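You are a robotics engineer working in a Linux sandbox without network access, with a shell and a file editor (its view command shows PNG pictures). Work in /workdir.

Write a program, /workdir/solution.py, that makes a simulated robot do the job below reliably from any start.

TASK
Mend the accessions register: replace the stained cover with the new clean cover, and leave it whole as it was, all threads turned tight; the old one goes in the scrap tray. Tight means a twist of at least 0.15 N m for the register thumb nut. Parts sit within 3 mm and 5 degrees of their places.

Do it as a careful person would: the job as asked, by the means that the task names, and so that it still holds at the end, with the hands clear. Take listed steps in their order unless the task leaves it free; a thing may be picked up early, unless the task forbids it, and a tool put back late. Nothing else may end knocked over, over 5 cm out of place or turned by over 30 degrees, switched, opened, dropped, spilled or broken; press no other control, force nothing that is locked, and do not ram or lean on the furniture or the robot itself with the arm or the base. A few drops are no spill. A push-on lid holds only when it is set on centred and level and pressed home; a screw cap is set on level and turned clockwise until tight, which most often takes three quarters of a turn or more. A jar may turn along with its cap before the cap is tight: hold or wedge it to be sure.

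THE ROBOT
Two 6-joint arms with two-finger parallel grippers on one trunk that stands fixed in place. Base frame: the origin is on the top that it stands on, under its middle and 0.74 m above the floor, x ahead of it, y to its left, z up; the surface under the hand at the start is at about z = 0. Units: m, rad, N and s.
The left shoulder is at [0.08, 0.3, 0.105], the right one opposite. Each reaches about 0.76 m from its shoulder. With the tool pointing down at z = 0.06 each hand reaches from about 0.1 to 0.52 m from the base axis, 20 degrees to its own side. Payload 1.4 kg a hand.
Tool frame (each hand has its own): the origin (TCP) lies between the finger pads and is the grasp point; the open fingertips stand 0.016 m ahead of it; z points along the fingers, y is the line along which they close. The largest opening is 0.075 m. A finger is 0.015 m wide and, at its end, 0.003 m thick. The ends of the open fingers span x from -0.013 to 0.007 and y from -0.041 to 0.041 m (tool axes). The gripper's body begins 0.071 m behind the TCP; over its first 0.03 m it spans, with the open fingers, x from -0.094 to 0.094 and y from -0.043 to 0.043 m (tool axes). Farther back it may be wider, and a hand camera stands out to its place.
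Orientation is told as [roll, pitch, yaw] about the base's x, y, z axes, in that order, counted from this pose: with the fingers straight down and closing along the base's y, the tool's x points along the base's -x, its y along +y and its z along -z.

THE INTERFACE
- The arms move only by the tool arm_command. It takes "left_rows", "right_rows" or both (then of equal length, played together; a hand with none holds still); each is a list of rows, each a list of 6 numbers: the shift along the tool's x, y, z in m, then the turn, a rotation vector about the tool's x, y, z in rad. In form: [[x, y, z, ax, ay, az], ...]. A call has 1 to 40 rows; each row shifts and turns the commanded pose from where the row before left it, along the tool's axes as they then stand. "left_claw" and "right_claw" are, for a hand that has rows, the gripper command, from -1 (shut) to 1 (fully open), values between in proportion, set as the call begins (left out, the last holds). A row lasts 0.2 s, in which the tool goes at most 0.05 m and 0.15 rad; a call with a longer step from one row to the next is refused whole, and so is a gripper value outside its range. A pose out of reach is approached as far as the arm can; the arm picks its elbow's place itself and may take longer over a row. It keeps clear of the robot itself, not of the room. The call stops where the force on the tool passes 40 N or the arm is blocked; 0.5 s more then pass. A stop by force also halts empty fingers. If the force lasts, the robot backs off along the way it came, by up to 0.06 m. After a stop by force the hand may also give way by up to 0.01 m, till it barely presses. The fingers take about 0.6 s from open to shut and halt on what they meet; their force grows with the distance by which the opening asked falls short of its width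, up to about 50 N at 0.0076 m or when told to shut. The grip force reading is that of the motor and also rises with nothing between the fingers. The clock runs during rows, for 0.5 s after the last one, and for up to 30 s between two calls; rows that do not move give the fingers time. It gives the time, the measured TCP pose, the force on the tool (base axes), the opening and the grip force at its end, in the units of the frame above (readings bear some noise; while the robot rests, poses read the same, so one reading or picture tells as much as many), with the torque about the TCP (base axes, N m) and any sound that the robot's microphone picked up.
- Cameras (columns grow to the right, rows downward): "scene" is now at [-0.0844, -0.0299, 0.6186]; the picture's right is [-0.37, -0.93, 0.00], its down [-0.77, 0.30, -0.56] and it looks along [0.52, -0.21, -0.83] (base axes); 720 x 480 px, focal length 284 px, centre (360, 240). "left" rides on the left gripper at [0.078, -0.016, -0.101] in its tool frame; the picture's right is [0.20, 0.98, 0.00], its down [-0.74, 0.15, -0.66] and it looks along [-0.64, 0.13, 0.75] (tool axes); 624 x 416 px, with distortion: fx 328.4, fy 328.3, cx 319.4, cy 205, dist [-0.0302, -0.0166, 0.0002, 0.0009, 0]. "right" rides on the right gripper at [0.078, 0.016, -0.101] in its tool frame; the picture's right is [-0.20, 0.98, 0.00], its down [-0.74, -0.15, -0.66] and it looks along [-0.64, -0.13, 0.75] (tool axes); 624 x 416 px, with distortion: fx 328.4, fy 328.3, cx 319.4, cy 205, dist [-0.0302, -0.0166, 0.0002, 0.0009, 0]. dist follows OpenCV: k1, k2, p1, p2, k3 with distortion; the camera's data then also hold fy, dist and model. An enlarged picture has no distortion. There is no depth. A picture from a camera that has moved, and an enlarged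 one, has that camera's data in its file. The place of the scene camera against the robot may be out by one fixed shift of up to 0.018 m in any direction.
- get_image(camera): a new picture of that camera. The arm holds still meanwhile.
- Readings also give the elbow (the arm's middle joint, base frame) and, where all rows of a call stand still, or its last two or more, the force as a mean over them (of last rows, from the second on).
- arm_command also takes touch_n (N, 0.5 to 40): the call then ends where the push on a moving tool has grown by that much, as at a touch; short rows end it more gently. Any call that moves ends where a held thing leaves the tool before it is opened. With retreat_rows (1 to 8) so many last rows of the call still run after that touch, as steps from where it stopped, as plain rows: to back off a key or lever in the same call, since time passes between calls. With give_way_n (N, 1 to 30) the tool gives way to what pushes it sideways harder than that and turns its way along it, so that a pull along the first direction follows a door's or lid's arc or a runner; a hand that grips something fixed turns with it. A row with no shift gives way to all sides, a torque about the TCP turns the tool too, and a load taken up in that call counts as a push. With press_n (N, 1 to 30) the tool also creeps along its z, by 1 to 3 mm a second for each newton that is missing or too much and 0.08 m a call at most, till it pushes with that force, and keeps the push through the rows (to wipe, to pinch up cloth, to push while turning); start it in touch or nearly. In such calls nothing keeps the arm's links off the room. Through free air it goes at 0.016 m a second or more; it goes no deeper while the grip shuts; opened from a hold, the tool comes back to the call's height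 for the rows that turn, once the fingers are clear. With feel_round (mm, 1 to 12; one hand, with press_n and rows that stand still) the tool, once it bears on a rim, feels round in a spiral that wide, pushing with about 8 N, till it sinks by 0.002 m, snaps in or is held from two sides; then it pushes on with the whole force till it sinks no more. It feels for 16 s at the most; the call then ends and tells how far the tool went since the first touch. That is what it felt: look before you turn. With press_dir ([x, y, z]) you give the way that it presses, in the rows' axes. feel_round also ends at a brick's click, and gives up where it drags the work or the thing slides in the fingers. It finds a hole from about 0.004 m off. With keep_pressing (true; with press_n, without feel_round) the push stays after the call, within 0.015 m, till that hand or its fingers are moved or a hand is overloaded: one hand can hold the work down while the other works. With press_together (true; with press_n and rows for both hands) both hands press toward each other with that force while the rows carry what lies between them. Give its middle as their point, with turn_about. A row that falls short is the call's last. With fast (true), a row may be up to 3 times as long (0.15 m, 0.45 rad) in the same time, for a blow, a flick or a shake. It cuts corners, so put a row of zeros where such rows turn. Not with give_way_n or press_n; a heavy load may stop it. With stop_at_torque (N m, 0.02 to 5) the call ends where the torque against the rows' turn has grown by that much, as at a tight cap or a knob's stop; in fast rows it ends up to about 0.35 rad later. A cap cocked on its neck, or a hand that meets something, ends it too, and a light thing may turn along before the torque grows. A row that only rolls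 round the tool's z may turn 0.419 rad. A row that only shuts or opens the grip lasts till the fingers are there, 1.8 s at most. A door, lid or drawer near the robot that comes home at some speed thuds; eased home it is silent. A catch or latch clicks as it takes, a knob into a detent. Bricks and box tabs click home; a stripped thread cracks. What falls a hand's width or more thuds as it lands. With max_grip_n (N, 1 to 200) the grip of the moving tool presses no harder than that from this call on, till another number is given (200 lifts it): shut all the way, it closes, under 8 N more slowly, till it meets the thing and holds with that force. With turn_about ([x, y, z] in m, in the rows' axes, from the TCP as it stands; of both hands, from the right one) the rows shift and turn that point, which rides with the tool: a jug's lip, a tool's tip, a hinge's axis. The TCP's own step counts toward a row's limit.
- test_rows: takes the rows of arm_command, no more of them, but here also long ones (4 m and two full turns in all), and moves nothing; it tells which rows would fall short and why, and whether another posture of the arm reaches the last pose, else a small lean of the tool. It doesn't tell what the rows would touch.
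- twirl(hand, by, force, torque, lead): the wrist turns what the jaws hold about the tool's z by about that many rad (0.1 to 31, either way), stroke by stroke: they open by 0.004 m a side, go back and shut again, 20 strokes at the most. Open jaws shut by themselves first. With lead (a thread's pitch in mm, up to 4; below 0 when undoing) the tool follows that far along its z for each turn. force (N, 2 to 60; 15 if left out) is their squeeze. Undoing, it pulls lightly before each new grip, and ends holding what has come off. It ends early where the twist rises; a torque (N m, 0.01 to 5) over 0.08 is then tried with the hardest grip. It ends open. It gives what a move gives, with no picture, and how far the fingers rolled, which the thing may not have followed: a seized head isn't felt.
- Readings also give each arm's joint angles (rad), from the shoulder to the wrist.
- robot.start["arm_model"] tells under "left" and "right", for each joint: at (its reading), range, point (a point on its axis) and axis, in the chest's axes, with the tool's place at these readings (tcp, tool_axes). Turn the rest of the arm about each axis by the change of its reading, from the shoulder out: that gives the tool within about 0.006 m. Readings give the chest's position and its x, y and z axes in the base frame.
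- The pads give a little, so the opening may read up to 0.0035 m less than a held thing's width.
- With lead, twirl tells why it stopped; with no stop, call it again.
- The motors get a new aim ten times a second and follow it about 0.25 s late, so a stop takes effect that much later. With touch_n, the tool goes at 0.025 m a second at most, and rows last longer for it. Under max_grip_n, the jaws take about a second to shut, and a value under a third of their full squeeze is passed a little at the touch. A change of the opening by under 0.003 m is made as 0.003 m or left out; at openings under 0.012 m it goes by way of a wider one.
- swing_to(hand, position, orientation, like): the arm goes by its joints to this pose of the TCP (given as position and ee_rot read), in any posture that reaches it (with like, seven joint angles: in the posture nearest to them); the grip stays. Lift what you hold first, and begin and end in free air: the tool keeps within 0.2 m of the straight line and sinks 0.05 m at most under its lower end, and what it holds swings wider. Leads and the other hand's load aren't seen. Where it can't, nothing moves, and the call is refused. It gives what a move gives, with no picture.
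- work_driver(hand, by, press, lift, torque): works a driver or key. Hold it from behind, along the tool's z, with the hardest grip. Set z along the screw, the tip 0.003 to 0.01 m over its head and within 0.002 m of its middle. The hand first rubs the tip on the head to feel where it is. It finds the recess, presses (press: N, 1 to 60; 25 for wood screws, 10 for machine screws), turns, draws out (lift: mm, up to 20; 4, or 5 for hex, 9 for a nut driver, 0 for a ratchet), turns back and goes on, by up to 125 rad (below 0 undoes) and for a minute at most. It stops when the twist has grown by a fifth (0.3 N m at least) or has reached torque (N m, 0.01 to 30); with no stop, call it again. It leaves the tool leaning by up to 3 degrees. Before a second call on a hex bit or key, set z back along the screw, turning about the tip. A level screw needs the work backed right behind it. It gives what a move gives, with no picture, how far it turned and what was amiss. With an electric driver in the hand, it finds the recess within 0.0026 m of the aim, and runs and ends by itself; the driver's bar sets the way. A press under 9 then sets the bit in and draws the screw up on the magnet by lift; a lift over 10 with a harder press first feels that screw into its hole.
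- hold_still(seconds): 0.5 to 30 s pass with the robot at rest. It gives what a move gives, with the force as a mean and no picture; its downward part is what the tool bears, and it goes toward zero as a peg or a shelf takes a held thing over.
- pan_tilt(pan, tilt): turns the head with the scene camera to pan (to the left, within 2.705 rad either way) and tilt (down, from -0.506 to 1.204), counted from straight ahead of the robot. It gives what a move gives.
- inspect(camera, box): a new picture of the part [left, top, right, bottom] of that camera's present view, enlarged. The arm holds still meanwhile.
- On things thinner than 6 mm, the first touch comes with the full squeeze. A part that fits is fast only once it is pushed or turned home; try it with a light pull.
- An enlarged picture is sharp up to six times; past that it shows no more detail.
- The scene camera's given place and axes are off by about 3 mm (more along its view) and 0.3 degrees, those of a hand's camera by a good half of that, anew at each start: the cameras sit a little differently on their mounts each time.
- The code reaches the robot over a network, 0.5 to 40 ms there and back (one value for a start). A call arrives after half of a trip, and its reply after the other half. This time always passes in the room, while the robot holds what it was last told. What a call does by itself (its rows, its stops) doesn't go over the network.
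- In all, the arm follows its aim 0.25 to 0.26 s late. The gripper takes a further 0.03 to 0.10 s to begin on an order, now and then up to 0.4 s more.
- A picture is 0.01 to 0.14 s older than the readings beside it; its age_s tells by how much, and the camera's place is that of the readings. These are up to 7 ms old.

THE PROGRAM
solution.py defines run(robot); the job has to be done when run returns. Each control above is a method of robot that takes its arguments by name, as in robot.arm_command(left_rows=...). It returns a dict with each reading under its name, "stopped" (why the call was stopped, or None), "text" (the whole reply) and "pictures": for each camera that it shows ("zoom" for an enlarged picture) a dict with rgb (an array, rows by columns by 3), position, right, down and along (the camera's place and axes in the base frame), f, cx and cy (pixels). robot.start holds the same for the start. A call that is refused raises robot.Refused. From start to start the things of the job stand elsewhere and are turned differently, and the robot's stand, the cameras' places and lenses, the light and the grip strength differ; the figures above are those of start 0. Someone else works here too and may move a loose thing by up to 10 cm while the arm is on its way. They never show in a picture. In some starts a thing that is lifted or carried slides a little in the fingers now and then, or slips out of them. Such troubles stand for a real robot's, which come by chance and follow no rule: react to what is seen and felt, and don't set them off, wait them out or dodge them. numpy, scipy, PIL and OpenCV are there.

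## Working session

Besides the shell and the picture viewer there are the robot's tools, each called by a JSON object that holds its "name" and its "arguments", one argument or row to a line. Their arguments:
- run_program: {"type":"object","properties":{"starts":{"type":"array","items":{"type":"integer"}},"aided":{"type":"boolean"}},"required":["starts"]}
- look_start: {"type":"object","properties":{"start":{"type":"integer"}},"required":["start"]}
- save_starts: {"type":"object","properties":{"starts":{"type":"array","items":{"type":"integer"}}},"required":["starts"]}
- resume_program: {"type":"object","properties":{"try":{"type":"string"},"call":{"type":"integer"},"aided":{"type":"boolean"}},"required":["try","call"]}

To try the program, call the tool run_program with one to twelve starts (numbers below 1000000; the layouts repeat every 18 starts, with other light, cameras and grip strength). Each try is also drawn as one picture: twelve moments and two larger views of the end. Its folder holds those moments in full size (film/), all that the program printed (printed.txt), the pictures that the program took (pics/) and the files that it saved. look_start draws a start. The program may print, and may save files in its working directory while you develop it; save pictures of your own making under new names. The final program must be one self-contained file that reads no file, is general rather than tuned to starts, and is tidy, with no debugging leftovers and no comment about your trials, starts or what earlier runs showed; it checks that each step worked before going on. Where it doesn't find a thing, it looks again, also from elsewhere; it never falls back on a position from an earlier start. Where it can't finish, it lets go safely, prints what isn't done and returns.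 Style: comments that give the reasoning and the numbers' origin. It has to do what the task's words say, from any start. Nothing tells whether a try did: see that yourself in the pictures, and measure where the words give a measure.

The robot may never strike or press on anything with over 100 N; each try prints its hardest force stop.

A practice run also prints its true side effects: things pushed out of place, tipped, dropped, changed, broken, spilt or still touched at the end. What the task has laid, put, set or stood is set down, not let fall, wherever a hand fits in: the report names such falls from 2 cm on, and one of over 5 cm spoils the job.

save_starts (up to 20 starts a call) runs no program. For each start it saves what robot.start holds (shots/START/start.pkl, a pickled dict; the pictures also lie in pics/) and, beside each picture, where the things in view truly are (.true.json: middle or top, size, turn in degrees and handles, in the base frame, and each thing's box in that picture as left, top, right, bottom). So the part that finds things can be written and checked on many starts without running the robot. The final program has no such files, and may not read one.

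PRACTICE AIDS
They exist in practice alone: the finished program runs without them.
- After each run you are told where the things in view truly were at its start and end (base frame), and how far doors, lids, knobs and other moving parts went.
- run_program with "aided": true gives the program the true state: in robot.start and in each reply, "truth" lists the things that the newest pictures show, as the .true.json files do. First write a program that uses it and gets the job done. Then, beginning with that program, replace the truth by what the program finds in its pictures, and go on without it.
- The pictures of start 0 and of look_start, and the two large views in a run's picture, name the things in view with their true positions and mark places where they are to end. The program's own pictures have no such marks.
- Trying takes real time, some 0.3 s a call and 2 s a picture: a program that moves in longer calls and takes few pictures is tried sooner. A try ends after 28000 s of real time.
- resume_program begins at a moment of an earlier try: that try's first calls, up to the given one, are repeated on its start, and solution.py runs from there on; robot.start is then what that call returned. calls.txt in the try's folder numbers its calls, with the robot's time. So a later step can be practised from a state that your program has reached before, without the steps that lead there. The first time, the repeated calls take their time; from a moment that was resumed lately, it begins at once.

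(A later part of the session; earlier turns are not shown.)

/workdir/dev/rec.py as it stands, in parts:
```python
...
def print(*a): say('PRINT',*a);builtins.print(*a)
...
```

View /workdir/tmp/m.png

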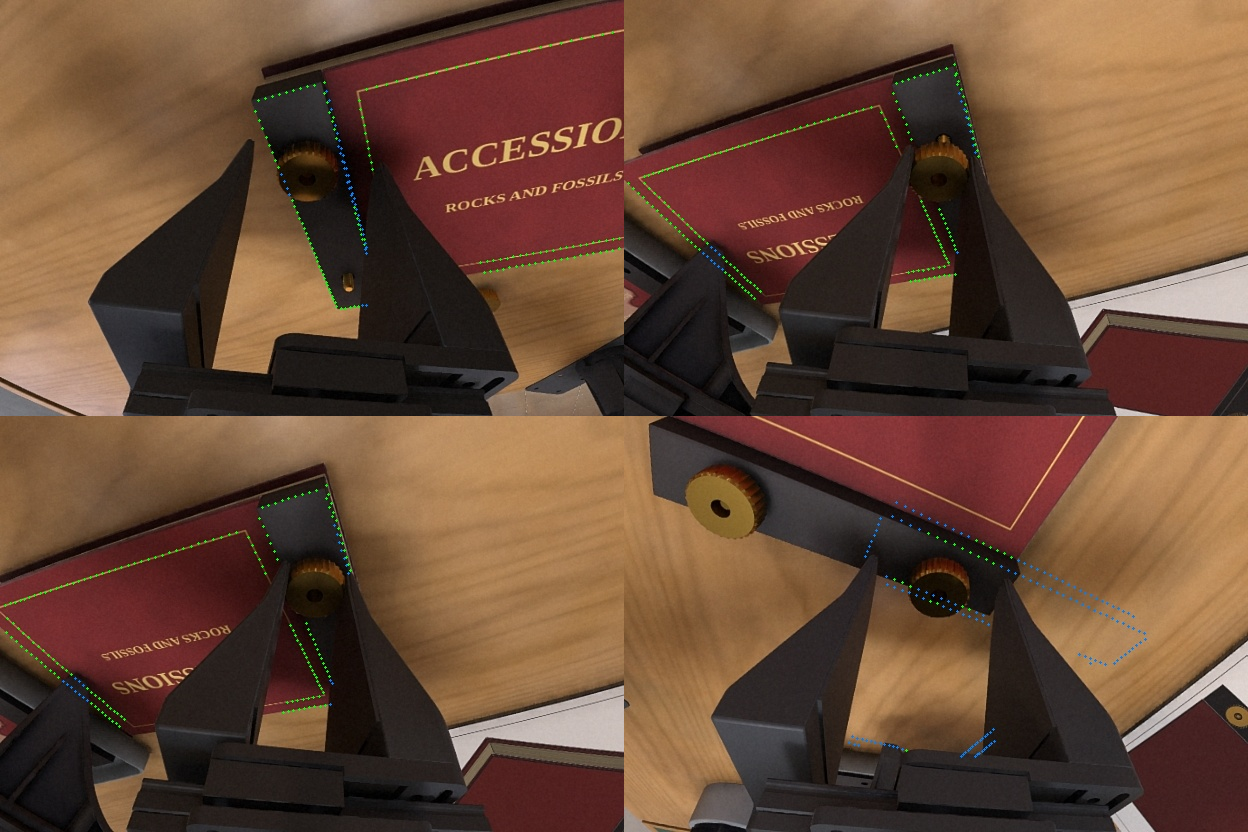

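```bash
cd /workdir && python3 - <<'E'
import pickle,numpy as np
D=pickle.load(open('/workdir/runs/015_start31/log.pkl','rb'));L=D['log']
print(D['start']['arm_model']['left']['range'])
for e in L:
    r=e['r']
    if e['n'] in list(range(318,327))+list(range(345,354)) and 'time' in r and e['name']=='arm_command':
        rows=np.array(e['kw'].get('left_rows'))
        print(e['n'],len(rows),rows.sum(0).round(3),r['left_joint angles'],r['left_moment'][2],[k for k in r if not k.startswith(('left_','right_','chest','head')) and k not in('time','text','pictures','stopped')])
for e in L:
    if e['n'] in (322,326,347,353): print(e['n'],e['r']['text'][:700],'\n')
E
```

```text
[[-2.58309, 3.01942], [-1.53589, 2.05949], [0.0, 0.0], [0.03491, 3.05433], [-1.53589, 1.53589], [0.03491, 3.10669], [-2.05949, 2.05949]]
318 3 [0. 0. 0. 0. 0. 0.] [0.271, 0.618, 0.0, 1.292, 1.236, 1.557, 1.988] -0.04 ["left joints allow a turn about the tool's z of"]
319 18 [ 1.000e-03  1.000e-03  0.000e+00 -3.300e-02 -6.900e-02  4.141e+00] [0.26, 0.707, 0.0, 1.143, 1.318, 1.573, 1.627] -0.21 ["left joints allow a turn about the tool's z of", 'stopped in row 4 (left hand)']
320 3 [0. 0. 0. 0. 0. 0.] [0.26, 0.705, 0.0, 1.148, 1.321, 1.573, 1.674] -0.12 ["left joints allow a turn about the tool's z of"]
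321 5 [ 0.004  0.002  0.007 -0.015  0.028  0.055] [0.262, 0.682, 0.0, 1.189, 1.288, 1.569, 1.681] 0.15 ["left joints allow a turn about the tool's z of"]
322 11 [ 0.002  0.001 -0.    -0.001 -0.001  0.535] [0.262, 0.792, 0.0, 1.002, 1.367, 1.559, 1.194] 0.4 ["left joints allow a turn about the tool's z of"]
323 3 [0. 0. 0. 0. 0. 0.] [0.267, 0.794, 0.0, 1.002, 1.367, 1.557, 1.147] 0.04 ["left joints allow a turn about the tool's z of"]
324 6 [ 0.002  0.005 -0.044  0.055 -0.026 -0.029] [0.265, 0.761, 0.0, 0.946, 1.422, 1.555, 1.147] -0.04 ["left joints allow a turn about the tool's z of"]
325 3 [0. 0. 0. 0. 0. 0.] [0.265, 0.761, 0.0, 0.946, 1.422, 1.555, 1.147] -0.07 ["left joints allow a turn about the tool's z of"]
326 23 [ 0.167  0.083  0.008 -0.047  0.014  1.081] [0.281, 0.058, 0.0, 1.925, 1.194, 1.559, 0.098] 0.01 ["left joints allow a turn about the tool's z of"]
345 9 [ 0.    -0.001  0.009  0.023  0.01  -0.   ] [0.325, 0.515, 0.0, 1.435, 1.225, 1.552, -1.143] 0.05 ["left joints allow a turn about the tool's z of"]
347 40 [ 1.300e-02 -2.000e-03 -1.400e-02 -2.400e-02 -7.000e-02 -3.288e+00] [0.127, 0.372, 0.0, 1.644, 1.133, 1.562, 1.871] -0.5 ["left joints allow a turn about the tool's z of"]
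348 3 [-0.    -0.     0.    -0.    -0.    -0.045] [0.129, 0.363, 0.0, 1.656, 1.129, 1.562, 1.922] -0.5 ["left joints allow a turn about the tool's z of"]
349 40 [ 6.000e-03  4.000e-03 -1.000e-03 -4.100e-02 -2.000e-03  3.553e+00] [0.33, 0.468, 0.0, 1.503, 1.183, 1.539, -1.319] 0.08 ["left joints allow a turn about the tool's z of"]
350 11 [ 0.008 -0.001  0.     0.003  0.013  0.584] [0.325, 0.377, 0.0, 1.635, 1.148, 1.548, -1.944] 0.06 ["left joints allow a turn about the tool's z of"]
351 7 [ 0.002  0.005 -0.024 -0.018  0.008  0.   ] [0.321, 0.377, 0.0, 1.616, 1.182, 1.546, -1.958] 0.04 ["left joints allow a turn about the tool's z of"]
352 5 [-0.006 -0.003  0.019  0.004 -0.005 -0.033] [0.325, 0.377, 0.0, 1.634, 1.161, 1.541, -1.953] -0.09 ["left joints allow a turn about the tool's z of"]
353 18 [ 1.400e-02 -9.000e-03  3.000e-03  6.700e-02 -4.300e-02 -4.104e+00] [0.325, 0.379, 0.0, 1.634, 1.162, 1.541, -1.953] 0.01 ['left hand out of reach, approached as far as the arm can', "left joints allow a turn about the tool's z of"]
322 time: 707.3
left_position: [0.4732, 0.1447, 0.0553]
left_ee_rot: [0.014, 0.019, 0.93]
left_wrist_force: [-5.9, 2.6, -0.1]
left_mean force: [-6.17, 1.92, 0.06]
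left_moment: [0.23, 0.19, 0.4]
left_width: 0.0232
left_gripper_force: 43.7
left_joint angles: [0.262, 0.792, 0.0, 1.002, 1.367, 1.559, 1.194]
left_elbow: [0.2609, 0.2461, 0.29]
right_position: [0.2956, 0.0757, 0.0456]
right_ee_rot: [0.359, -0.182, -0.394]
right_wrist_force: [-0.5, 0.8, 0.7]
right_mean force: [0.07, -0.09, 1.07]
right_moment: [-0.04, -0.04, -0.04]
right_width: 0.0
right_gripper_force: 0.1
right_joint angles: [0.948, 0.387, 0.0, 1.721, 0.639, 1.656, 1.293]
right_elbow: [0.1299, -0.203, 0.3491]
left joints allow a turn ab 

326 time: 716.7
left_position: [0.2811, 0.2296, 0.0867]
left_ee_rot: [-0.009, 0.037, -0.183]
left_wrist_force: [3.4, -0.8, 1.1]
left_mean force: [3.19, -0.13, 0.86]
left_moment: [-0.02, 0.07, 0.01]
left_width: 0.0522
left_gripper_force: 0.0
left_joint angles: [0.281, 0.058, 0.0, 1.925, 1.194, 1.559, 0.098]
left_elbow: [0.094, 0.29, 0.3692]
right_position: [0.2956, 0.0757, 0.0456]
right_ee_rot: [0.359, -0.182, -0.394]
right_wrist_force: [0.3, -0.2, 0.5]
right_mean force: [-0.15, 0.07, 0.85]
right_moment: [0.0, 0.01, 0.0]
right_width: 0.0
right_gripper_force: 0.1
right_joint angles: [0.948, 0.387, 0.0, 1.721, 0.639, 1.656, 1.293]
right_elbow: [0.1299, -0.203, 0.3491]
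left joints allow a turn about 

347 time: 748.4
left_position: [0.4254, 0.2092, 0.0595]
left_ee_rot: [0.01, 0.007, 1.744]
left_wrist_force: [5.5, 0.4, 1.6]
left_moment: [0.08, 0.11, -0.5]
left_width: 0.0235
left_gripper_force: 46.3
left_joint angles: [0.127, 0.372, 0.0, 1.644, 1.133, 1.562, 1.871]
left_elbow: [0.1749, 0.2851, 0.3509]
right_position: [0.2957, 0.076, 0.0457]
right_ee_rot: [0.359, -0.182, -0.396]
right_wrist_force: [0.4, 0.2, 0.3]
right_moment: [0.0, -0.03, 0.0]
right_width: 0.0
right_gripper_force: 0.0
right_joint angles: [0.948, 0.387, 0.0, 1.721, 0.639, 1.656, 1.293]
right_elbow: [0.1299, -0.203, 0.3491]
left joints allow a turn about the tool's z of: [4.189, 0.0]
chest position: [-0.0001, -0.0001, 0.105]
ches 

353 time: 766.9
left_position: [0.4253, 0.215, 0.0582]
left_ee_rot: [-0.019, -0.04, -2.277]
left_wrist_force: [0.0, -0.2, 0.0]
left_moment: [0.01, -0.01, 0.01]
left_width: 0.0525
left_gripper_force: 0.0
left_joint angles: [0.325, 0.379, 0.0, 1.634, 1.162, 1.541, -1.953]
left_elbow: [0.171, 0.2629, 0.35]
left hand out of reach, approached as far as the arm can: row 1 (row 1: the arm can't take that pose from this posture; short by 0.0 m and 0.052 rad)
right_position: [0.2957, 0.076, 0.0457]
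right_ee_rot: [0.359, -0.182, -0.396]
right_wrist_force: [-0.1, -0.3, 0.3]
right_moment: [-0.01, 0.0, -0.01]
right_width: 0.0
right_gripper_force: 0.0
right_joint angles: [0.948, 0.387, 0.0, 1.721, 0.639, 1.65 
```

```bash
cd /workdir && ls runs dev; cat runs/015_start31/printed.txt | tail -5; grep -n "" runs/015_start20/trace.txt | sed -n '/===== fit_new/,$p' | cut -c1-180 | grep -v "^[0-9]*: " | head -70
```

```text
dev:
a1.py
a2.py
a3.py
a4.py
a5.py
a6.py
a7.py
a8.py
arm0.py
base0.py
e1.py
e10.py
e11.py
e2.py
e3.py
e4.py
e5.py
e6.py
e7.py
e8.py
e9.py
ed.py
lib.py
mk.sh
mk0.sh
plot.py
rec.py
t1.py
t10.py
t11.py
t2.py
t3.py
t4.py
t5.py
t6.py
t7.py
t8.py
t9.py
vis0.py

runs:
002_start1
003_start2
004_start2
005_start2
006_start2
006_start7
007_start2
008_start2
009_start2
010_start2
011_start2
012_start0
012_start1
012_start13
012_start17
012_start22
012_start23
012_start29
012_start30
012_start33
012_start6
012_start8
012_start9
013_start20
013_start31
014_start20
014_start31
015_start20
015_start31
    return stages([step(n) for n in 'find_things draw_near_new_cover take_nuts_off scrap_old_cover fit_new_cover put_nuts_on tighten_in_turn check_all
  File "solution.py", line 1852, in stages
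  File "solution.py", line 1877, in f
    if not j.attempt(getattr(j,name)): j.free_hands();raise Exception('gave up '+name)
Exception: gave up put_nuts_on
165:[175 385] ===== fit_new_cover
166:[175 385] > pick_cover left clean cover 
167:[175 385] > approach left clean cover  0.052
168:[177 390]   mv l 13   tcp [261.  215.2  84.6] miss [ 0.1 -0.4 -0.3] [-3 -4  4 -5 -4  5] w 51.600 F [-0.4  2.   2.8] Mz -0.010
169:[178 390] fit cover_edges OK 271 0.960 [-3.4 -2.7 -1.2] [ 0.6 -0.   0.6]
170:[179 392]   mv l 3   tcp [258.7 212.5  39.4] miss [0.6 0.3 0.9] [-6 -2 -2  2 -4  0] w 51.600 F [0.7 1.4 2.2] Mz -0.050
171:[180 392] fit cover_edges OK 242 0.810 [ 1.3 -1.6 -1.8] [0.3 0.3 0.2]
172:[181 394]   mv l 2   tcp [258.  211.9  20.8] miss [-0.1 -0.3 -0. ] [ 0  1 -1  1 -1  0] w 51.600 F [0.2 0.5 2.5] Mz 0.000
173:[181 394] > take left clean cover 0.028 50
174:[183 395] fit cover_edges OK 188 0.900 [ 1.6 -0.3 -1.4] [0.4 0.4 0.3]
175:[184 398]   mv l 9   tcp [256.9 211.7  52.5] miss [-1.  -0.1 -1.9] [ 2  5  4 -3  0  0] w 27.200 F [ 0.7  0.  -3.6] Mz -0.030
176:[185 398] fit cover_edges OK 192 0.910 [-0.   0.  -0.2] [0.1 0.  0. ]
177:[185 398] > carry left 
178:[186 402]   mv l 13   tcp [247.5 264.8  48. ] miss [-2.  -1.8 -0.2] [ 5 11 -7 11 -8  6] w 27.200 F [ 4.2 -1.7 -0.7] Mz 0.050
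179:[187 402] fit cover_edges OK 180 0.880 [ 0.1 -0.   0.2] [-0.1  0.1  0. ]
180:[187 402] > put_down left  0.052
181:[188 404]   mv l 4  T tcp [248.2 265.8  23.8] miss [-1.1 -0.7 -0.8] [ 1  5  0  2 -4  4] w 27.200 F [-0.1 -2.4  2. ] Mz 0.030
182:[189 406]   mv l 3  T tcp [249.6 267.5  20.9] miss [0.2 1.  3.3] [ 0 -5 -9 15  7  4] w 27.200 F [ 0.4 -2.8  5.4] Mz 0.040
183:[190 406] fit cover_edges OK 192 0.900 [-0.1 -0.  -0.1] [ 0.1 -0.  -0. ]
184:[192 410]   mv l 6   tcp [251.6 267.5  88.6] miss [ 2.6 -0.2  2.3] [ -3   1 -11   2   1  -3] w 52.200 F [-0.2 -0.9 -2.1] Mz 0.030
185:[193 414]   mv l 15   tcp [230.5 309.1 324.3] miss [-2.1  1.   2.7] [-10 -10  -4  -1  -6  -6] w 52.200 F [ 0.5 -0.4 -2. ] Mz -0.040
186:[193 414] > pick_cover left clean cover 
187:[193 414] > approach left clean cover  0.052
188:[195 422]   mv l 25   tcp [250.4 263.3  82.2] miss [-1.7 -1.2 -2.8] [ 2  4  9 -4 -5 -3] w 52.200 F [ 0.6 -1.5  1.6] Mz -0.040
189:[196 422] fit cover_edges OK 174 0.740 [ 0.7 -2.   1.4] [-0.2  0.3  0.2]
190:[197 424]   mv l 2   tcp [249.2 264.   36.9] miss [-3.5 -0.2 -1.5] [  0 -10  12   1   0  -3] w 52.200 F [0.8 0.4 1.9] Mz -0.070
191:[198 424] fit cover_edges OK 138 0.730 [ 0.8 -0.1  0.5] [-0.1 -0.   0.1]
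192:[199 425]   mv l 2   tcp [252.7 264.1  20.4] miss [-0.3 -0.1 -0.3] [ 0  3 -1  1  0  0] w 52.200 F [-0.2  0.4  2. ] Mz -0.040
193:[199 425] > take left clean cover 0.028 50
194:[201 426] fit cover_edges OK 141 0.820 [ 1.3 -0.   0.3] [-0.3 -0.1  0.1]
195:[202 429]   mv l 8   tcp [250.1 263.9  46.6] miss [-3.5 -0.4 -1.8] [ 3 -2  8  5  1  2] w 27.200 F [-0.2  0.8 -3.4] Mz -0.050
196:[203 429] fit cover_edges OK 147 0.840 [-0.  -0.1 -0. ] [-0.1 -0.   0. ]
197:[203 429] > carry left 
198:[204 436]   mv l 20   tcp [344.2  84.1  76.7] miss [ 2.7  3.7 -1.1] [-5  1  1 -2 16 -3] w 27.200 F [-6.1  3.5 -2.9] Mz 0.030
199:[205 436] fit cover_edges OK 144 0.860 [-0.   0.   0.1] [-0. -0. -0.]
200:[206 436] fit page_edges FAIL 39 0.310 [-1.  -4.6 -3.5] [ 0.1 -0.1  0.3]
201:[206 436]   load in register [-64.8   3.2  33.9] tilt 0.900
202:[206 436] PRINT Trouble: the register is not where it was
203:[206 436] > start_afresh
204:[206 436] > set_down left
205:[207 436] fit cover_edges OK 144 0.860 [0. 0. 0.] [ 0.  0. -0.]
206:[208 438]   mv l 1   tcp [344.8  83.7  79.5] miss [ 0.7 -0.4  0.3] [-1  1 -3  0 -1  0] w 27.200 F [-2.8  2.9 -2.7] Mz 0.040
207:[208 438] > carry left 
208:[209 444]   mv l 20   tcp [254.1 264.2  49.8] miss [ 0.3 -0.2  1. ] [-1  3 -6  6 -2 -1] w 27.200 F [3.5 0.5 0. ] Mz -0.060
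209:[210 444] fit cover_edges OK 147 0.840 [ 0.  -0.1 -0.1] [-0.  0.  0.]
210:[210 444] > put_down left  0.052
211:[211 447]   mv l 4  T tcp [253.1 264.5  24.2] miss [-0.7  0.1 -0.5] [3 1 1 2 4 4] w 27.200 F [0.5 0.6 1.6] Mz -0.090
212:[212 448]   mv l 3  T tcp [253.7 264.5  19.9] miss [-0.1  0.2  2.1] [-1 -1 -8 13 -1  4] w 27.200 F [0.5 0.3 4.7] Mz -0.020
213:[213 448] fit cover_edges OK 141 0.820 [0.  0.1 0. ] [ 0.1  0.  -0. ]
214:[215 452]   mv l 6   tcp [255.2 264.   88.5] miss [ 0.9 -0.3  2.2] [  3 -12  -1  -2   1   0] w 52.200 F [-0.2 -0.3 -2.2] Mz 0.020
215:[216 454] > release
216:[216 454] > survey 
217:[217 460]   mv l 25   tcp [234.2 310.4 323.9] miss [1.7 1.5 1.2] [-12  -5   5 -15  -3   1] w 52.200 F [-0.2  2.6 -3.6] Mz -0.020
218:[220 461] fit page_edges OK 306 0.860 [ 4.  -4.9  8.3] [-0.  -0.  -0.2]
219:[221 461] fit cover_edges OK 350 0.800 [-0.7 -3.8  0.7] [-0.2  0.  -0.7]
220:[222 461] fit cover_edges OK 432 1.000 [3.1 2.2 3.4] [0.2 0.8 1.3]
221:[222 461] > pick_cover left clean cover 
222:[222 461] > approach left clean cover  0.052
223:[224 471]   mv l 25   tcp [257.4 267.8  84.5] miss [ 0.5  0.3 -0.5] [-2  8 -3  1  0 -1] w 52.200 F [ 0.5 -0.5  1.8] Mz -0.040
224:[225 471] fit cover_edges OK 208 0.770 [ 2.9 -1.4  0.3] [-0.1  0.2  0. ]
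225:[226 473]   mv l 3   tcp [255.9 266.1  37.9] miss [ 0.1  0.7 -0.7] [-4  6 -1 -1  0 -2] w 52.200 F [0.7 1.8 1.5] Mz -0.030
226:[227 473] fit cover_edges OK 173 0.710 [ 2.  -0.8 -0.1] [-0.1 -0.1  0.3]
227:[228 475]   mv l 2   tcp [255.4 264.   20.2] miss [ 0.2 -0.6 -0.7] [ 2  4  1 -3 -2  3] w 52.200 F [-0.5  1.4  1.7] Mz -0.020
228:[228 475] > take left clean cover 0.028 50
229:[230 476] fit cover_edges OK 141 0.820 [ 1.3 -0.5  0.1] [-0.1 -0.   0.1]
230:[231 479]   mv l 8   tcp [252.3 263.3  46.7] miss [-3.6 -0.8 -1.6] [ 4 -1  6  7  0  4] w 27.200 F [ 0.6  1.5 -3.6] Mz 0.020
231:[232 479] fit cover_edges OK 147 0.840 [-0.  -0.1 -0. ] [-0.1 -0.   0. ]
232:[232 479] > carry left 
233:[233 486]   mv l 20   tcp [342.8  80.5  78. ] miss [1.8 0.4 0.4] [ 1 -2  0 -4 10  2] w 27.200 F [-4.9  3.8 -2.6] Mz 0.040
234:[234 486] fit cover_edges OK 143 0.850 [-0.   0.1  0.2] [-0. -0. -0.]
```

```bash
cd /workdir && sed -n '235,275p' runs/015_start20/trace.txt | cut -c1-180; python3 - <<'E'
import cv2,numpy as np
ims=[cv2.imread(f'/workdir/runs/015_start20/f{n}.jpg') for n in (206,235)]+[cv2.resize(cv2.imread(f'/workdir/runs/015_start20/f220.jpg'),(624,416)),cv2.resize(cv2.imread(sorted(__import__('glob').glob('/workdir/runs/015_start20/film/*'))[-1]),(624,416))]
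cv2.imwrite('/workdir/tmp/m.png',np.vstack([np.hstack(ims[:2]),np.hstack(ims[2:])]))
E
```

```text
[235 486] fit page_edges OK 55 0.440 [-1.4 -4.3 -3.1] [0.1 0.  0.1]
[235 486]   load in register [-63.6   6.5  35.8] tilt 0.700
[236 488]   mv l 3   tcp [335.9 107.4  70.5] miss [ 0.7 -0.5 -2.3] [ 4 10 -5  1  8  3] w 27.200 F [ 4.5 -3.1 -0.1] Mz 0.060
[237 490]   mv l 1   tcp [333.7 109.1  72. ] miss [-1.7  1.2 -0.9] [ 3 -7 13 -6  6 -2] w 27.200 F [ 3.3 -2.5 -0.5] Mz -0.020
[238 491]   mv l 1   tcp [338.  107.6  75.8] miss [ 2.6 -0.3  2.9] [  0   2 -17   9   6   1] w 27.200 F [-2.7  1.2 -2.2] Mz -0.030
[239 492]   aim 1 [ 3.4 -6.7 -0.8] -> [-1.8 -1.4 -1. ]
[240 494]   mv l 6  T tcp [335.1 109.   57.8] miss [0.8 0.1 2.5] [ -2 -10   3  -4  -1   1] w 27.200 F [-4.2  2.1 -1.5] Mz -0.050
[241 494] fit cover_edges OK 140 0.840 [ 0.  -0.  -0.1] [-0.1 -0.   0. ]
[241 494] > put_down left  0.052
[242 496]   mv l 2  T tcp [335.4 109.   56.6] miss [ 1.2 -0.6 10. ] [ -4 -19 -15  17  -8  -1] w 27.200 F [ 5.  -1.7  4.8] Mz 0.000
[243 498]   mv l 6  T tcp [334.1 107.8  54.6] miss [-0.  -1.8 15.1] [  3 -24 -29  38  -3   1] w 27.200 F [ 2.5 -0.2 10.3] Mz -0.010
[244 498] fit cover_edges OK 148 0.880 [-0.   0.   0.1] [0.2 0.1 0. ]
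[244 498] PRINT Trouble: something is under the clean cover
[244 498] > set_down left
[245 498] fit cover_edges OK 149 0.890 [0. 0. 0.] [0. 0. 0.]
[246 501]   mv l 6   tcp [334.5 109.8  73.8] miss [ 0.4  2.1 -3. ] [-2 10  0  2  6 -3] w 27.200 F [ 0.   0.4 -3.6] Mz 0.030
[246 501] > carry left 
[247 507]   mv l 18   tcp [254.7 263.1  47.3] miss [-1.5 -1.1 -1.2] [ -8   1   7  -3 -15 -11] w 27.200 F [ 2.7 -1.3  0.1] Mz -0.030
[248 507] fit cover_edges OK 147 0.840 [ 0.  -0.1 -0.2] [-0.  0.  0.]
[248 507] > put_down left  0.052
[249 509]   mv l 3  T tcp [254.3 262.6  23.7] miss [-1.8 -1.6 -0.7] [ -2   2   3   3 -12  -2] w 27.200 F [-0.7  1.7  1.6] Mz -0.060
[250 511]   mv l 3  T tcp [256.8 262.6  21.1] miss [ 0.7 -1.6  3.7] [  3  -5 -11  15  -7   5] w 27.200 F [-1.   0.1  5.7] Mz -0.030
[251 511] fit cover_edges OK 141 0.820 [0.  0.2 0. ] [-0.1 -0.  -0.1]
[253 515]   mv l 6   tcp [256.2 262.1  87.4] miss [0.8 0.5 1.1] [-3 -3 -2  0 -1  0] w 52.200 F [-0.2  0.5 -2.9] Mz 0.020
[253 515] > release
[253 515] Traceback (most recent call last):
  File "solution.py", line 1857, in run
    try: go()
    def go(): whole([('undo',undo)])
  File "solution.py", line 1879, in whole
    return stages([step(n) for n in 'find_things draw_near_new_cover take_nuts_off scrap_old_cover fit_new_cover put_nuts_on tighten_in_turn check_all
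  File "solution.py", line 1852, in stages
  File "solution.py", line 1877, in f
    if not j.attempt(getattr(j,name)): j.free_hands();raise Exception('gave up '+name)
Exception: gave up fit_new_cover
[253 515] PRINT ent call last):
  File "solution.py", line 1857, in run
    try: go()
    def go(): whole([('undo',undo)])
  File "solution.py", line 1879, in whole
    return stages([step(n) for n in 'find_things draw_near_new_cover take_nuts_off scrap_old_cover fit_new_cover put_nuts_on tighten_in_turn check_all
```

View /workdir/tmp/m.png

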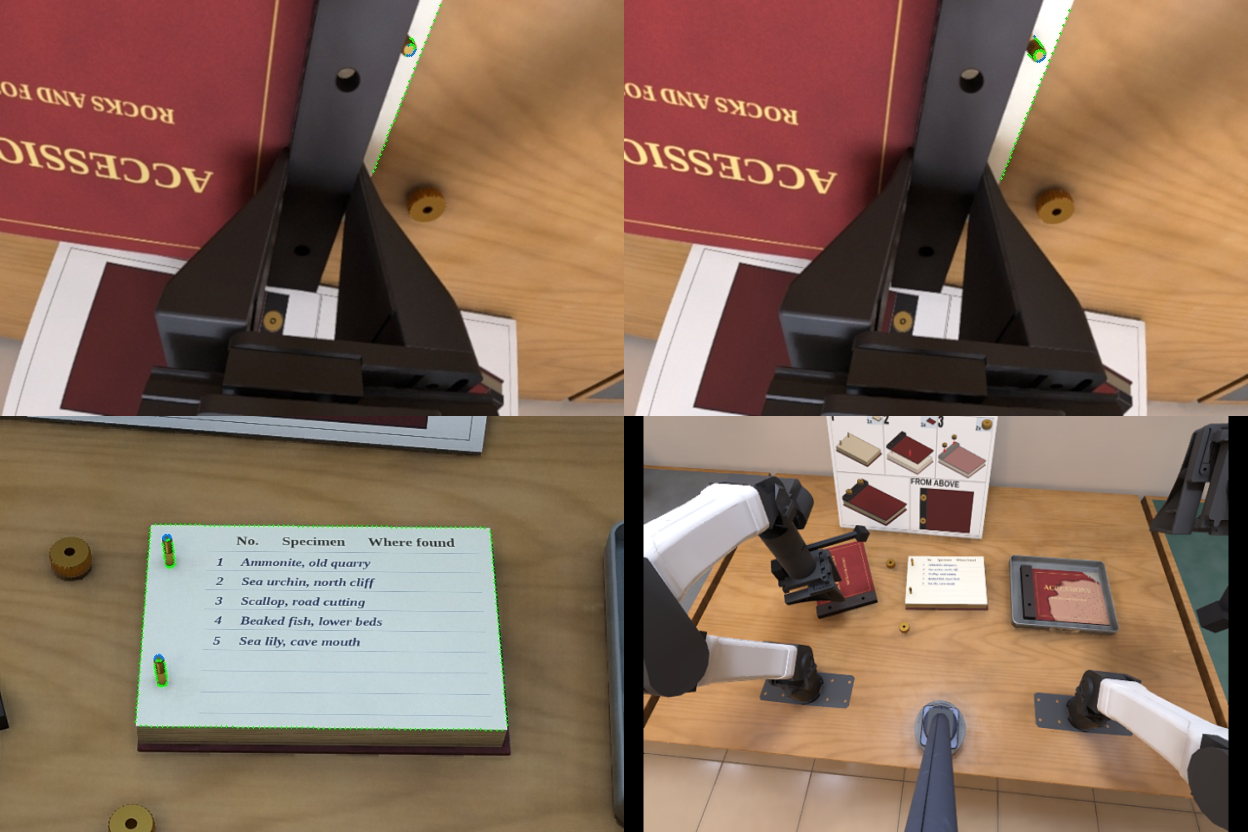

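```bash
cd /workdir && cat src/p1_head.py src/p2_fit.py
```

```text
"""Mend the accessions register: swap its stained cover for the clean one.

One hand holds the register down while the other unscrews the two thumb nuts and parks them
on the table. The stained cover is lifted off its posts and laid in the scrap tray, the clean
one is lowered onto the posts, and the nuts are screwed on again and turned tight.

The motors' readings are degrees off the truth, so each arm calibrates itself from its own
pictures of the covers, which are flat, level and of known size. The scene camera finds
things roughly; a hand's camera measures them again just before the hand takes hold.
"""
import itertools

import cv2
import numpy as np
from numpy.linalg import inv, norm
from scipy.linalg import block_diag
from scipy.ndimage import binary_closing, binary_fill_holes, binary_opening, distance_transform_edt, gaussian_filter1d
from scipy.spatial.distance import cdist
from scipy.spatial.transform import Rotation

# Sizes of the parts, measured in enlarged pictures. A cover's frame has its origin in the
# middle of its underside; x runs from the black binding bar toward the free end.
HALF_LENGTH, HALF_WIDTH, BOARD = 0.105, 0.075, 0.003
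BAR_X, BAR_HALF, BAR_TOP = -0.091, 0.014, 0.014
HOLE_Y, HOLE_RADIUS = 0.0423, 0.00365
GOLD_X, GOLD_Y = (-0.06485, 0.09375), 0.0639      # the printed gold frame
PAGE_X, PAGE_Y = (-0.1042, 0.1018), 0.0718        # the pages, in the frame of a cover bound on them
PAGES_TOP, POST_TOP = 0.022, 0.0453               # above the table
POST_RADIUS, TIP_RADIUS = 0.00283, 0.002
POST_CONE = 0.003                                 # a nut sinks this far before its thread bites
NUT_RADIUS, NUT_HEIGHT, NUT_HUB = 0.0122, 0.013, 0.0028
NUT_FACE, BORE_RADIUS = 0.0117, 0.00325
PITCH, THREAD_TURNS = 0.001, 6.0
TRAY_HALF, TRAY_FLOOR, TRAY_RIM = (0.125, 0.100), 0.004, 0.024
FINGERTIP = 0.016                                 # ahead of the TCP
FULL_OPENING = 0.075


class Trouble(Exception):
    """A step did not work out."""


# ---------------------------------------------------------------------------------- geometry

UP = np.array([0.0, 0.0, 1.0])
FINGERS_DOWN = np.diag([-1.0, 1.0, -1.0])


def spin(vector):
    return Rotation.from_rotvec(vector).as_matrix()


def unspin(matrix):
    return Rotation.from_matrix(matrix).as_rotvec()


def pose(position=(0, 0, 0), rotation=np.eye(3)):
    result = np.eye(4)
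    result[:3, :3], result[:3, 3] = rotation, position
    return result


def level(position, yaw):
    return pose(position, spin(yaw * UP))


def pointing_down(position, yaw):
    return pose(position, spin(yaw * UP) @ FINGERS_DOWN)


def raised(frame, height):
    return pose(height * UP) @ frame


def place(frame, points):
    return np.asarray(points, float) @ frame[:3, :3].T + frame[:3, 3]


def heading(frame):
    return np.arctan2(frame[1, 0], frame[0, 0])


def bearing(vector):
    return np.arctan2(vector[1], vector[0])


def tilt_of(frame):
    return np.arccos(min(abs(frame[2, 2]), 1))


def tool_yaw(frame):
    return np.arctan2(-frame[..., 0, 1], frame[..., 1, 1])


def wrap(angle):
    return (angle + np.pi) % (2 * np.pi) - np.pi


def gap(start, end):
    """Shift and turn from one pose to another, in the axes that both are given in."""
    return np.r_[end[:3, 3] - start[:3, 3], unspin(end[:3, :3] @ start[:3, :3].T)]


def nudged(frame, twist):
    return pose(frame[:3, 3] + twist[:3], spin(twist[3:]) @ frame[:3, :3])


def eased(count):
    """Shares of a path for that many rows, gentler at both ends so the soft arm doesn't swing."""
    share = np.arange(1, count + 1) / count
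    return share - 0.6 * np.sin(2 * np.pi * share) / (2 * np.pi)


def box_corners(x_span, y_span, z_span):
    return np.array(list(itertools.product(x_span, y_span, z_span)), float)


def ring(centre, radius, count=16):
    angle = np.arange(count) * 2 * np.pi / count
    return np.asarray(centre) + radius * np.c_[np.cos(angle), np.sin(angle), 0 * angle]


# --------------------------------------------------------------- fitting outlines to pictures

class View:
    """A picture with its camera's model."""

    def __init__(self, picture):
        self.image = picture['rgb'].astype(np.float32)
        self.size = np.array(self.image.shape[1::-1])
        axes = np.array([picture['right'], picture['down'], picture['along']]).T
        self.pose = pose(picture['position'], Rotation.from_matrix(axes).as_matrix())
        self.focal = np.array([picture['f'], picture.get('fy', picture['f'])])
        # The given centre counts from the picture's corner, OpenCV from a pixel's middle.
        self.centre = np.array([picture['cx'], picture['cy']]) - 0.5
        self.distortion = picture.get('dist')
        self.hidden = np.zeros(self.image.shape[:2], np.uint8)

    def pixels(self, points):
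        """Where points, given in the camera's frame, appear."""
        depth = np.maximum(points[..., 2], 1e-3)
        x, y = points[..., 0] / depth, points[..., 1] / depth
        if self.distortion is not None:
            k1, k2, p1, p2, k3 = self.distortion
            r2 = np.minimum(x * x + y * y, 2.0)       # the polynomial folds back far outside
            gain = 1 + r2 * (k1 + r2 * (k2 + r2 * k3))
            x, y = (x * gain + 2 * p1 * x * y + p2 * (r2 + 2 * x * x),
                    y * gain + p1 * (r2 + 2 * y * y) + 2 * p2 * x * y)
        return np.stack([x, y], -1) * self.focal + self.centre

    def box(self, point, width):
        """A part of the picture, that many pixels wide, about a point in the camera's frame."""
        size = np.array([width, width * 2 // 3])
        corner = np.clip(self.pixels(point) - size / 2, 0, self.size - size).astype(int)
        return np.r_[corner, corner + size].tolist()

    def hide(self, points):
        """Mark what lies behind a convex body, given in the camera's frame, as unseen."""
        outline = np.clip(self.pixels(points), -5000, 5000).astype(np.int32)
        cv2.fillConvexPoly(self.hidden, cv2.convexHull(outline), 1)

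    def hide_balls(self, centres, radii):
        """The same for balls, given in the base frame."""
        for centre, radius in zip(place(inv(self.pose), centres), radii):
            if centre[2] > radius:
                sight = Rotation.align_vectors([centre], [UP])[0].as_matrix()
                self.hide(place(pose(centre, sight), ring((0, 0, 0), radius)))

    def shows(self, pixels):
        inside = ((pixels > 3) & (pixels < self.size - 4)).all(-1)
        column, row = np.moveaxis(np.clip(pixels, 0, self.size - 1).astype(int), -1, 0)
        return inside & (self.hidden[row, column] == 0)

    def colours(self, pixels):
        pixels = pixels.astype(np.float32)
        return cv2.remap(self.image, pixels[..., 0], pixels[..., 1], cv2.INTER_LINEAR,
                         borderMode=cv2.BORDER_REPLICATE)


# Each kind of edge weighs red, green and blue so that the sum rises from inside to outside.
# Polished brass mirrors its surroundings, so on it any change of colour counts.
STEP, THIN_LINE, ANY_CHANGE = 0, 1, 2
GOLD_LINE = (0, 1, 0, THIN_LINE)
BOARD_EDGE = (-0.3, 1, -0.7, STEP)
BAR_EDGE = (1, 0, -0.3, STEP)
PAPER_EDGE = (0, 0, -1, STEP)
POST_EDGE = (0, 0, 1, STEP)
TO_DARKER = (-0.33, -0.33, -0.33, STEP)
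TO_BRIGHTER = (0.33, 0.33, 0.33, STEP)
BRASS_EDGE = (0, 0, 0, ANY_CHANGE)


def line(start, end, outward, kind, step=0.004):
    """Samples of a straight edge, each a row of point, direction, outward side and kind."""
    start, end = np.array(start, float), np.array(end, float)
    count = int(norm(end - start) / step)
    points = np.linspace(start, end, count + 2)[1:-1]
    return np.c_[points, np.tile(np.r_[(end - start) / norm(end - start), outward, kind], (count, 1))]


def circle(centre, radius, kind, count=20):
    outward = ring((0, 0, 0), 1, count)
    return np.c_[centre + radius * outward, np.cross(UP, outward), outward, np.tile(kind, (count, 1))]


def cover_edges(eye, on_register=False):
    """The edges of a cover that show from that eye, which is given in the cover's frame."""
    long, wide, inner = HALF_LENGTH, HALF_WIDTH, BAR_X + BAR_HALF
    edges = [line((x, -GOLD_Y, BOARD), (x, GOLD_Y, BOARD), (1, 0, 0), GOLD_LINE) for x in GOLD_X]
    for side in (-1, 1):
        y, outward, facing = side * wide, (0, side, 0), side * eye[1] > wide
        edges.append(line((GOLD_X[0], side * GOLD_Y, BOARD), (GOLD_X[1], side * GOLD_Y, BOARD),
                          outward, GOLD_LINE))
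        edges.append(line((-long, y, BAR_TOP), (inner, y, BAR_TOP), outward,
                          TO_DARKER if facing else BAR_EDGE, 0.003))
        # Where a side of the register faces the eye, its pages blur the board's outline.
        if not (facing and on_register):
            z = 0 if facing else BOARD
            edges.append(line((inner + 0.007, y, z), (long, y, z), outward, BOARD_EDGE))
        if not on_register:
            edges.append(circle(np.array([BAR_X, side * HOLE_Y, BAR_TOP]), HOLE_RADIUS, TO_BRIGHTER))
    if not (eye[0] > long and on_register):
        z = 0 if eye[0] > long else BOARD
        edges.append(line((long, -wide, z), (long, wide, z), (1, 0, 0), BOARD_EDGE))
    for x, foot, outward in ((-long, 0, -1), (inner, BOARD, 1)):
        facing = outward * (eye[0] - x) > 0
        edges.append(line((x, -wide, BAR_TOP), (x, wide, BAR_TOP), (outward, 0, 0),
                          TO_DARKER if facing else BAR_EDGE))
        if facing:
            edges.append(line((x, -wide, foot), (x, wide, foot), (outward, 0, 0), BAR_EDGE))
    return np.vstack(edges)


def register_edges(eye):
    return cover_edges(eye, on_register=True)


def page_edges(eye):
    """The bare register: the outline of its top page, and those of its posts and their tips."""
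    edges = [line((x, -PAGE_Y, 0), (x, PAGE_Y, 0), (outward, 0, 0), PAPER_EDGE, 0.003)
             for x, outward in zip(PAGE_X, (-1, 1))]
    for side in (-1, 1):
        y, foot = side * PAGE_Y, np.array([BAR_X, side * HOLE_Y, 0])
        tip, toward = foot + (POST_TOP - PAGES_TOP) * UP, (eye - foot) * [1, 1, 0] / norm((eye - foot)[:2])
        edges.append(line((PAGE_X[0], y, 0), (PAGE_X[1], y, 0), (0, side, 0), PAPER_EDGE, 0.003))
        edges.append(circle(tip, TIP_RADIUS, TO_DARKER))
        base = circle(foot, POST_RADIUS, POST_EDGE, 32)
        edges.append(base[base[:, 6:9] @ toward > 0.3])
        for outward in (np.cross(UP, toward), np.cross(toward, UP)):
            aside = POST_RADIUS * outward
            edges.append(line(foot + aside, tip + aside - POST_CONE * UP, outward, POST_EDGE, 0.002))
    return np.vstack(edges)


def nut_edges(eye):
    """The nut's top face, which ends at the roots of the knurl, its bore, and its near foot."""
    top = NUT_HEIGHT * UP
    foot = circle(NUT_HUB * UP, NUT_RADIUS, BRASS_EDGE, 48)
    facing = (foot[:, 6:8] * (eye - foot[:, :3])[:, :2]).sum(1) > 0.3 * norm(eye[:2])
    return np.vstack([circle(top, NUT_FACE, BRASS_EDGE, 48), circle(top, BORE_RADIUS, BRASS_EDGE, 32), foot[facing]])


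def find_edges(view, frame, edges, reach):
    """Seek each sample's edge across its direction, up to that many pixels to either side."""
    points = place(frame, edges[:, :3])
    pixels = view.pixels(points)
    along = view.pixels(place(frame, edges[:, :3] + 1e-4 * edges[:, 3:6])) - pixels
    along /= norm(along, axis=1)[:, None] + 1e-12
    across = np.c_[-along[:, 1], along[:, 0]]
    outward = ((view.pixels(place(frame, edges[:, :3] + 1e-4 * edges[:, 6:9])) - pixels) * across).sum(1)
    across *= np.sign(outward)[:, None]
    offsets = np.arange(-reach - 5, reach + 6)
    track = pixels[:, None] + offsets[:, None] * across[:, None]
    profile = np.mean([view.colours(track + shift * along[:, None]) for shift in (-1.5, 0, 1.5)], 0)
    # The square root evens out the grain between dark and bright places.
    profile = np.sqrt(profile + 4)
    signal = (profile * edges[:, None, 9:12]).sum(-1)
    half_line = max(1.0, 5 * np.median(abs(outward)))          # 0.5 mm, in pixels
    response = np.choose(edges[:, 12:].astype(int), [
        2.5 * gaussian_filter1d(signal, 1.0, order=1),
        -2 * half_line ** 2 * gaussian_filter1d(signal, half_line, order=2),
        2.5 * norm(gaussian_filter1d(profile, 1.2, axis=1, order=1), axis=-1)])[:, 4:-4]
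    before, here, after = response[:, :-2], response[:, 1:-1], response[:, 2:]
    score = np.where((here >= before) & (here > after), here, 0) * (1 - 0.5 * (offsets[5:-5] / reach) ** 2)
    best = np.arange(len(edges)), score.argmax(1)
    bend = np.minimum(before[best] - 2 * here[best] + after[best], -1e-9)
    shift = np.clip(best[1] - reach + 0.5 * (before[best] - after[best]) / bend, -reach, reach)
    found = pixels + shift[:, None] * across
    seen = (points[:, 2] > 0.02) & view.shows(pixels)
    return found, across, seen, seen & view.shows(found) & (score[best] > 0.45)


class Fit:
    """The pose in the camera's frame at which a model's edges lie best on a picture.

    The doubt is the covariance of the shift and turn away from the guess. It holds the fit
    wherever the visible edges don't, and tells how far to seek.
    """

    def __init__(self, view, model, guess, doubt, tries=1):
        starts = np.random.default_rng(0).multivariate_normal(np.zeros(6), doubt, tries)
        starts[0] = 0
        blur = np.sqrt(np.trace(doubt[:3, :3]) + 0.05 ** 2 * np.trace(doubt[3:, 3:]))
        widest = np.clip(1.5 * blur * view.focal[0] / norm(guess[:3, 3]), 5, 20)
        reaches = [reach for reach in (20, 14, 10, 7, 5, 3, 3) if reach <= widest]
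        results = [self.descend(view, model, guess, inv(doubt), twist, reaches) for twist in starts]
        _, self.twist, self.doubt, matched, seen = max(results, key=lambda result: result[0])
        self.pose = nudged(guess, self.twist)
        # Lengthwise and crosswise edges must both agree, or a thing that has been pushed along
        # one of its sides would pass.
        self.matched = len(matched)
        self.share = min(np.sum(abs(matched[:, 3 + axis]) > 0.7) / max(np.sum(abs(seen[:, 3 + axis]) > 0.7), 16)
                         for axis in (0, 1))
        self.convincing = self.matched >= 35 and self.share > 0.4

    @staticmethod
    def descend(view, model, guess, prior, twist, reaches):
        for reach in reaches:
            frame = nudged(guess, twist)
            edges = model(inv(frame)[:3, 3])
            found, across, seen, sharp = find_edges(view, frame, edges, reach)
            found, across = found[sharp], across[sharp]
            for step in range(5):
                frame = nudged(guess, twist)
                points = place(frame, edges[sharp, :3])
                miss = ((view.pixels(points) - found) * across).sum(1)
                slope = across * view.focal / points[:, 2:]
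                slope = np.c_[slope, -(slope * points[:, :2]).sum(1) / points[:, 2]]
                jacobian = np.c_[slope, np.cross(points - frame[:3, 3], slope)]
                # Stray edges fade out as the scale shrinks. Neighbouring samples share their
                # errors, so three of them count as one.
                scale = max(0.6 * reach / (1 + 0.6 * step), 0.7)
                weight = 1 / (3 * scale ** 2 * (1 + (miss / scale) ** 2) ** 2)
                certainty = jacobian.T @ (jacobian * weight[:, None]) + prior
                twist = twist - np.linalg.solve(certainty, jacobian.T @ (weight * miss) + prior @ twist)
        merit = np.sum(1 / (1 + miss ** 2)) - twist @ prior @ twist
        return merit, twist, inv(certainty), edges[sharp][abs(miss) < 1.5], edges[seen]
```

```bash
cd /workdir && python3 - <<'E'
import cv2,numpy as np,pickle
L=pickle.load(open('/workdir/runs/015_start20/log.pkl','rb'))['log']
ims=[]
for n in (241,244):
    im=[e for e in L if e['n']==n][0]['r']['pictures']['left']['rgb'][...,::-1]
    ims.append(im)
L=pickle.load(open('/workdir/runs/015_start31/log.pkl','rb'))['log']
for n in (210,230):
    im=[e for e in L if e['n']==n][0]['r']['pictures']['left']['rgb'][...,::-1]
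    ims.append(im)
cv2.imwrite('/workdir/tmp/m.png',np.vstack([np.hstack(ims[:2]),np.hstack(ims[2:])]))
E
sed -n '190,227p' runs/015_start31/trace.txt | cut -c1-170
```

```text
[198 447]   mv l 14   tcp [429.6 153.8  73.3] miss [ 0.3 -1.9 -4.5] [ 5 17 -8  2  2  0] w 27.500 F [ 7.9 -1.3  0.4] Mz -0.070
[199 447] fit cover_edges OK 131 0.820 [ 0.  0. -0.] [ 0. -0. -0.]
[200 447] fit page_edges OK 69 0.880 [-2.1 -0.2 -0.2] [-0.   0.1 -0.2]
[200 447]   load in register [-62.3   1.5  30.7] tilt 0.700
[201 449]   mv l 3   tcp [451.3 173.2  73.2] miss [-0.6  0.9  0.3] [-2  2 -4  7  0  4] w 27.500 F [-7.   1.7 -3.4] Mz 0.040
[204 453]   aim 3 [-6.9 -4.4 -5.4] -> [ 0.4  0.7 -1.3]
[205 455]   mv l 6  T tcp [452.5 172.3  65.8] miss [ 1.4 -0.2 10.8] [ -1 -17 -17  14   0  -1] w 27.500 F [-6.5  1.5  0.9] Mz 0.080
[206 455] fit cover_edges OK 131 0.820 [ 0.  -0.  -0.1] [-0.1 -0.   0. ]
[207 457]   mv l 3   tcp [453.1 172.2  74.7] miss [ 0.6 -0.2 -1.5] [ 0  9 -8  4  1  0] w 27.500 F [-7.5  2.9 -3. ] Mz 0.050
[207 457] > carry left 
[208 460]   mv l 7   tcp [428.9 154.9  75.3] miss [ 1.2  0.2 -2.5] [-2  8 -3 -3  1  1] w 27.500 F [ 6.8 -1.6  0.3] Mz -0.020
[209 460] fit cover_edges OK 130 0.820 [-0.   0.   0.1] [-0. -0.  0.]
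[210 460] fit page_edges OK 72 0.820 [0.8 0.5 0.4] [-0. -0.  0.]
[210 460]   load in register [-61.2  -0.   32.7] tilt 0.200
[211 462]   mv l 3   tcp [451.5 171.5  74.9] miss [0.1 0.1 2.1] [ 0 -5  0  0  0  1] w 27.500 F [-7.7  1.8 -3.3] Mz 0.070
[212 464]   mv l 1   tcp [451.8 171.5  75. ] miss [0.5 0.1 2.2] [ 0 -5 -1  0  0 -5] w 27.500 F [-4.1  1.3 -2.1] Mz 0.040
[213 465]   mv l 1   tcp [451.5 170.5  73.9] miss [ 0.2 -0.9  1.1] [ 2 -3  0 -2  1 -1] w 27.500 F [-3.1  0.4 -0.9] Mz -0.060
[214 466]   aim 1 [-2.3  4.7  3.2] -> [ 0.   0.4 -0.8]
[215 468]   mv l 6  T tcp [452.7 170.1  65.4] miss [ 2.4 -1.5 10.4] [  2 -26  -1  -5   3   3] w 27.500 F [-2.3  1.   3.4] Mz -0.040
[216 468] fit cover_edges OK 131 0.830 [ 0.  -0.  -0.1] [-0. -0.  0.]
[217 471]   mv l 4   tcp [452.1 171.7  69.8] miss [-0.6  1.6 -8. ] [-3 14 11 -7  0 -1] w 27.500 F [-6.8  2.8 -2.9] Mz 0.010
[217 471] > carry left 
[218 473]   mv l 6   tcp [427.9 152.6  78.4] miss [-0.6 -2.2  0.6] [ 4  3 -7  6 -5  0] w 27.500 F [ 6.9 -2.1  0.1] Mz -0.050
[219 473] fit cover_edges OK 130 0.820 [-0. -0.  0.] [-0. -0.  0.]
[220 473] fit page_edges OK 72 0.880 [-1.2 -0.5 -0.4] [-0.  -0.1  0. ]
[220 473]   load in register [-60.4   1.7  35.9] tilt 0.300
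[221 476]   mv l 3   tcp [454.1 172.7  76.6] miss [ 1.  -0.3  3.9] [  1 -10   1  -4   4   3] w 27.500 F [-4.9  0.8 -1.6] Mz 0.090
[222 477]   mv l 1   tcp [452.  172.1  73.5] miss [-1.1 -0.9  0.7] [ 1 -2  0  4 -6 -2] w 27.500 F [-6.   2.2 -2.8] Mz 0.030
[225 480]   aim 3 [-7.2  8.1  2.7] -> [ 0.2 -2.   2.8]
[226 483]   mv l 6  T tcp [452.  174.2  57.3] miss [-0.5  0.4  2.1] [-1 -7  4  0 -2  1] w 27.500 F [-5.5  0.6 -2.3] Mz 0.020
[227 483] fit cover_edges OK 131 0.830 [ 0. -0. -0.] [-0.1  0.   0. ]
[227 483] > put_down left  0.052
[228 484]   mv l 2  T tcp [451.5 174.   45.9] miss [ 0.2 -0.4 -0.5] [ 2  2 -1 -1  3 -1] w 27.500 F [ 6.4 -2.5 -0.2] Mz -0.080
[229 486]   mv l 3  T tcp [451.1 174.4  43.1] miss [-0.2  0.1  3.7] [-2 -8 -2  5 -5 -2] w 27.500 F [5.  0.  2.1] Mz -0.010
[230 486] fit cover_edges OK 129 0.760 [ 0.1 -0.2 -0.9] [ 0.1 -0.3 -0.1]
[232 490]   mv l 4   tcp [450.7 175.1  82.7] miss [-0.3  1.1 -3.6] [-3  5  7 -4 -2  0] w 52.500 F [-5.   1.5 -2.2] Mz -0.020
[233 490] fit register_edges OK 130 0.690 [-0.2 -0.2 -0.6] [ 0.1 -0.1 -0.1]
[234 492] CHECKPOINT fit_new_cover call 234
```

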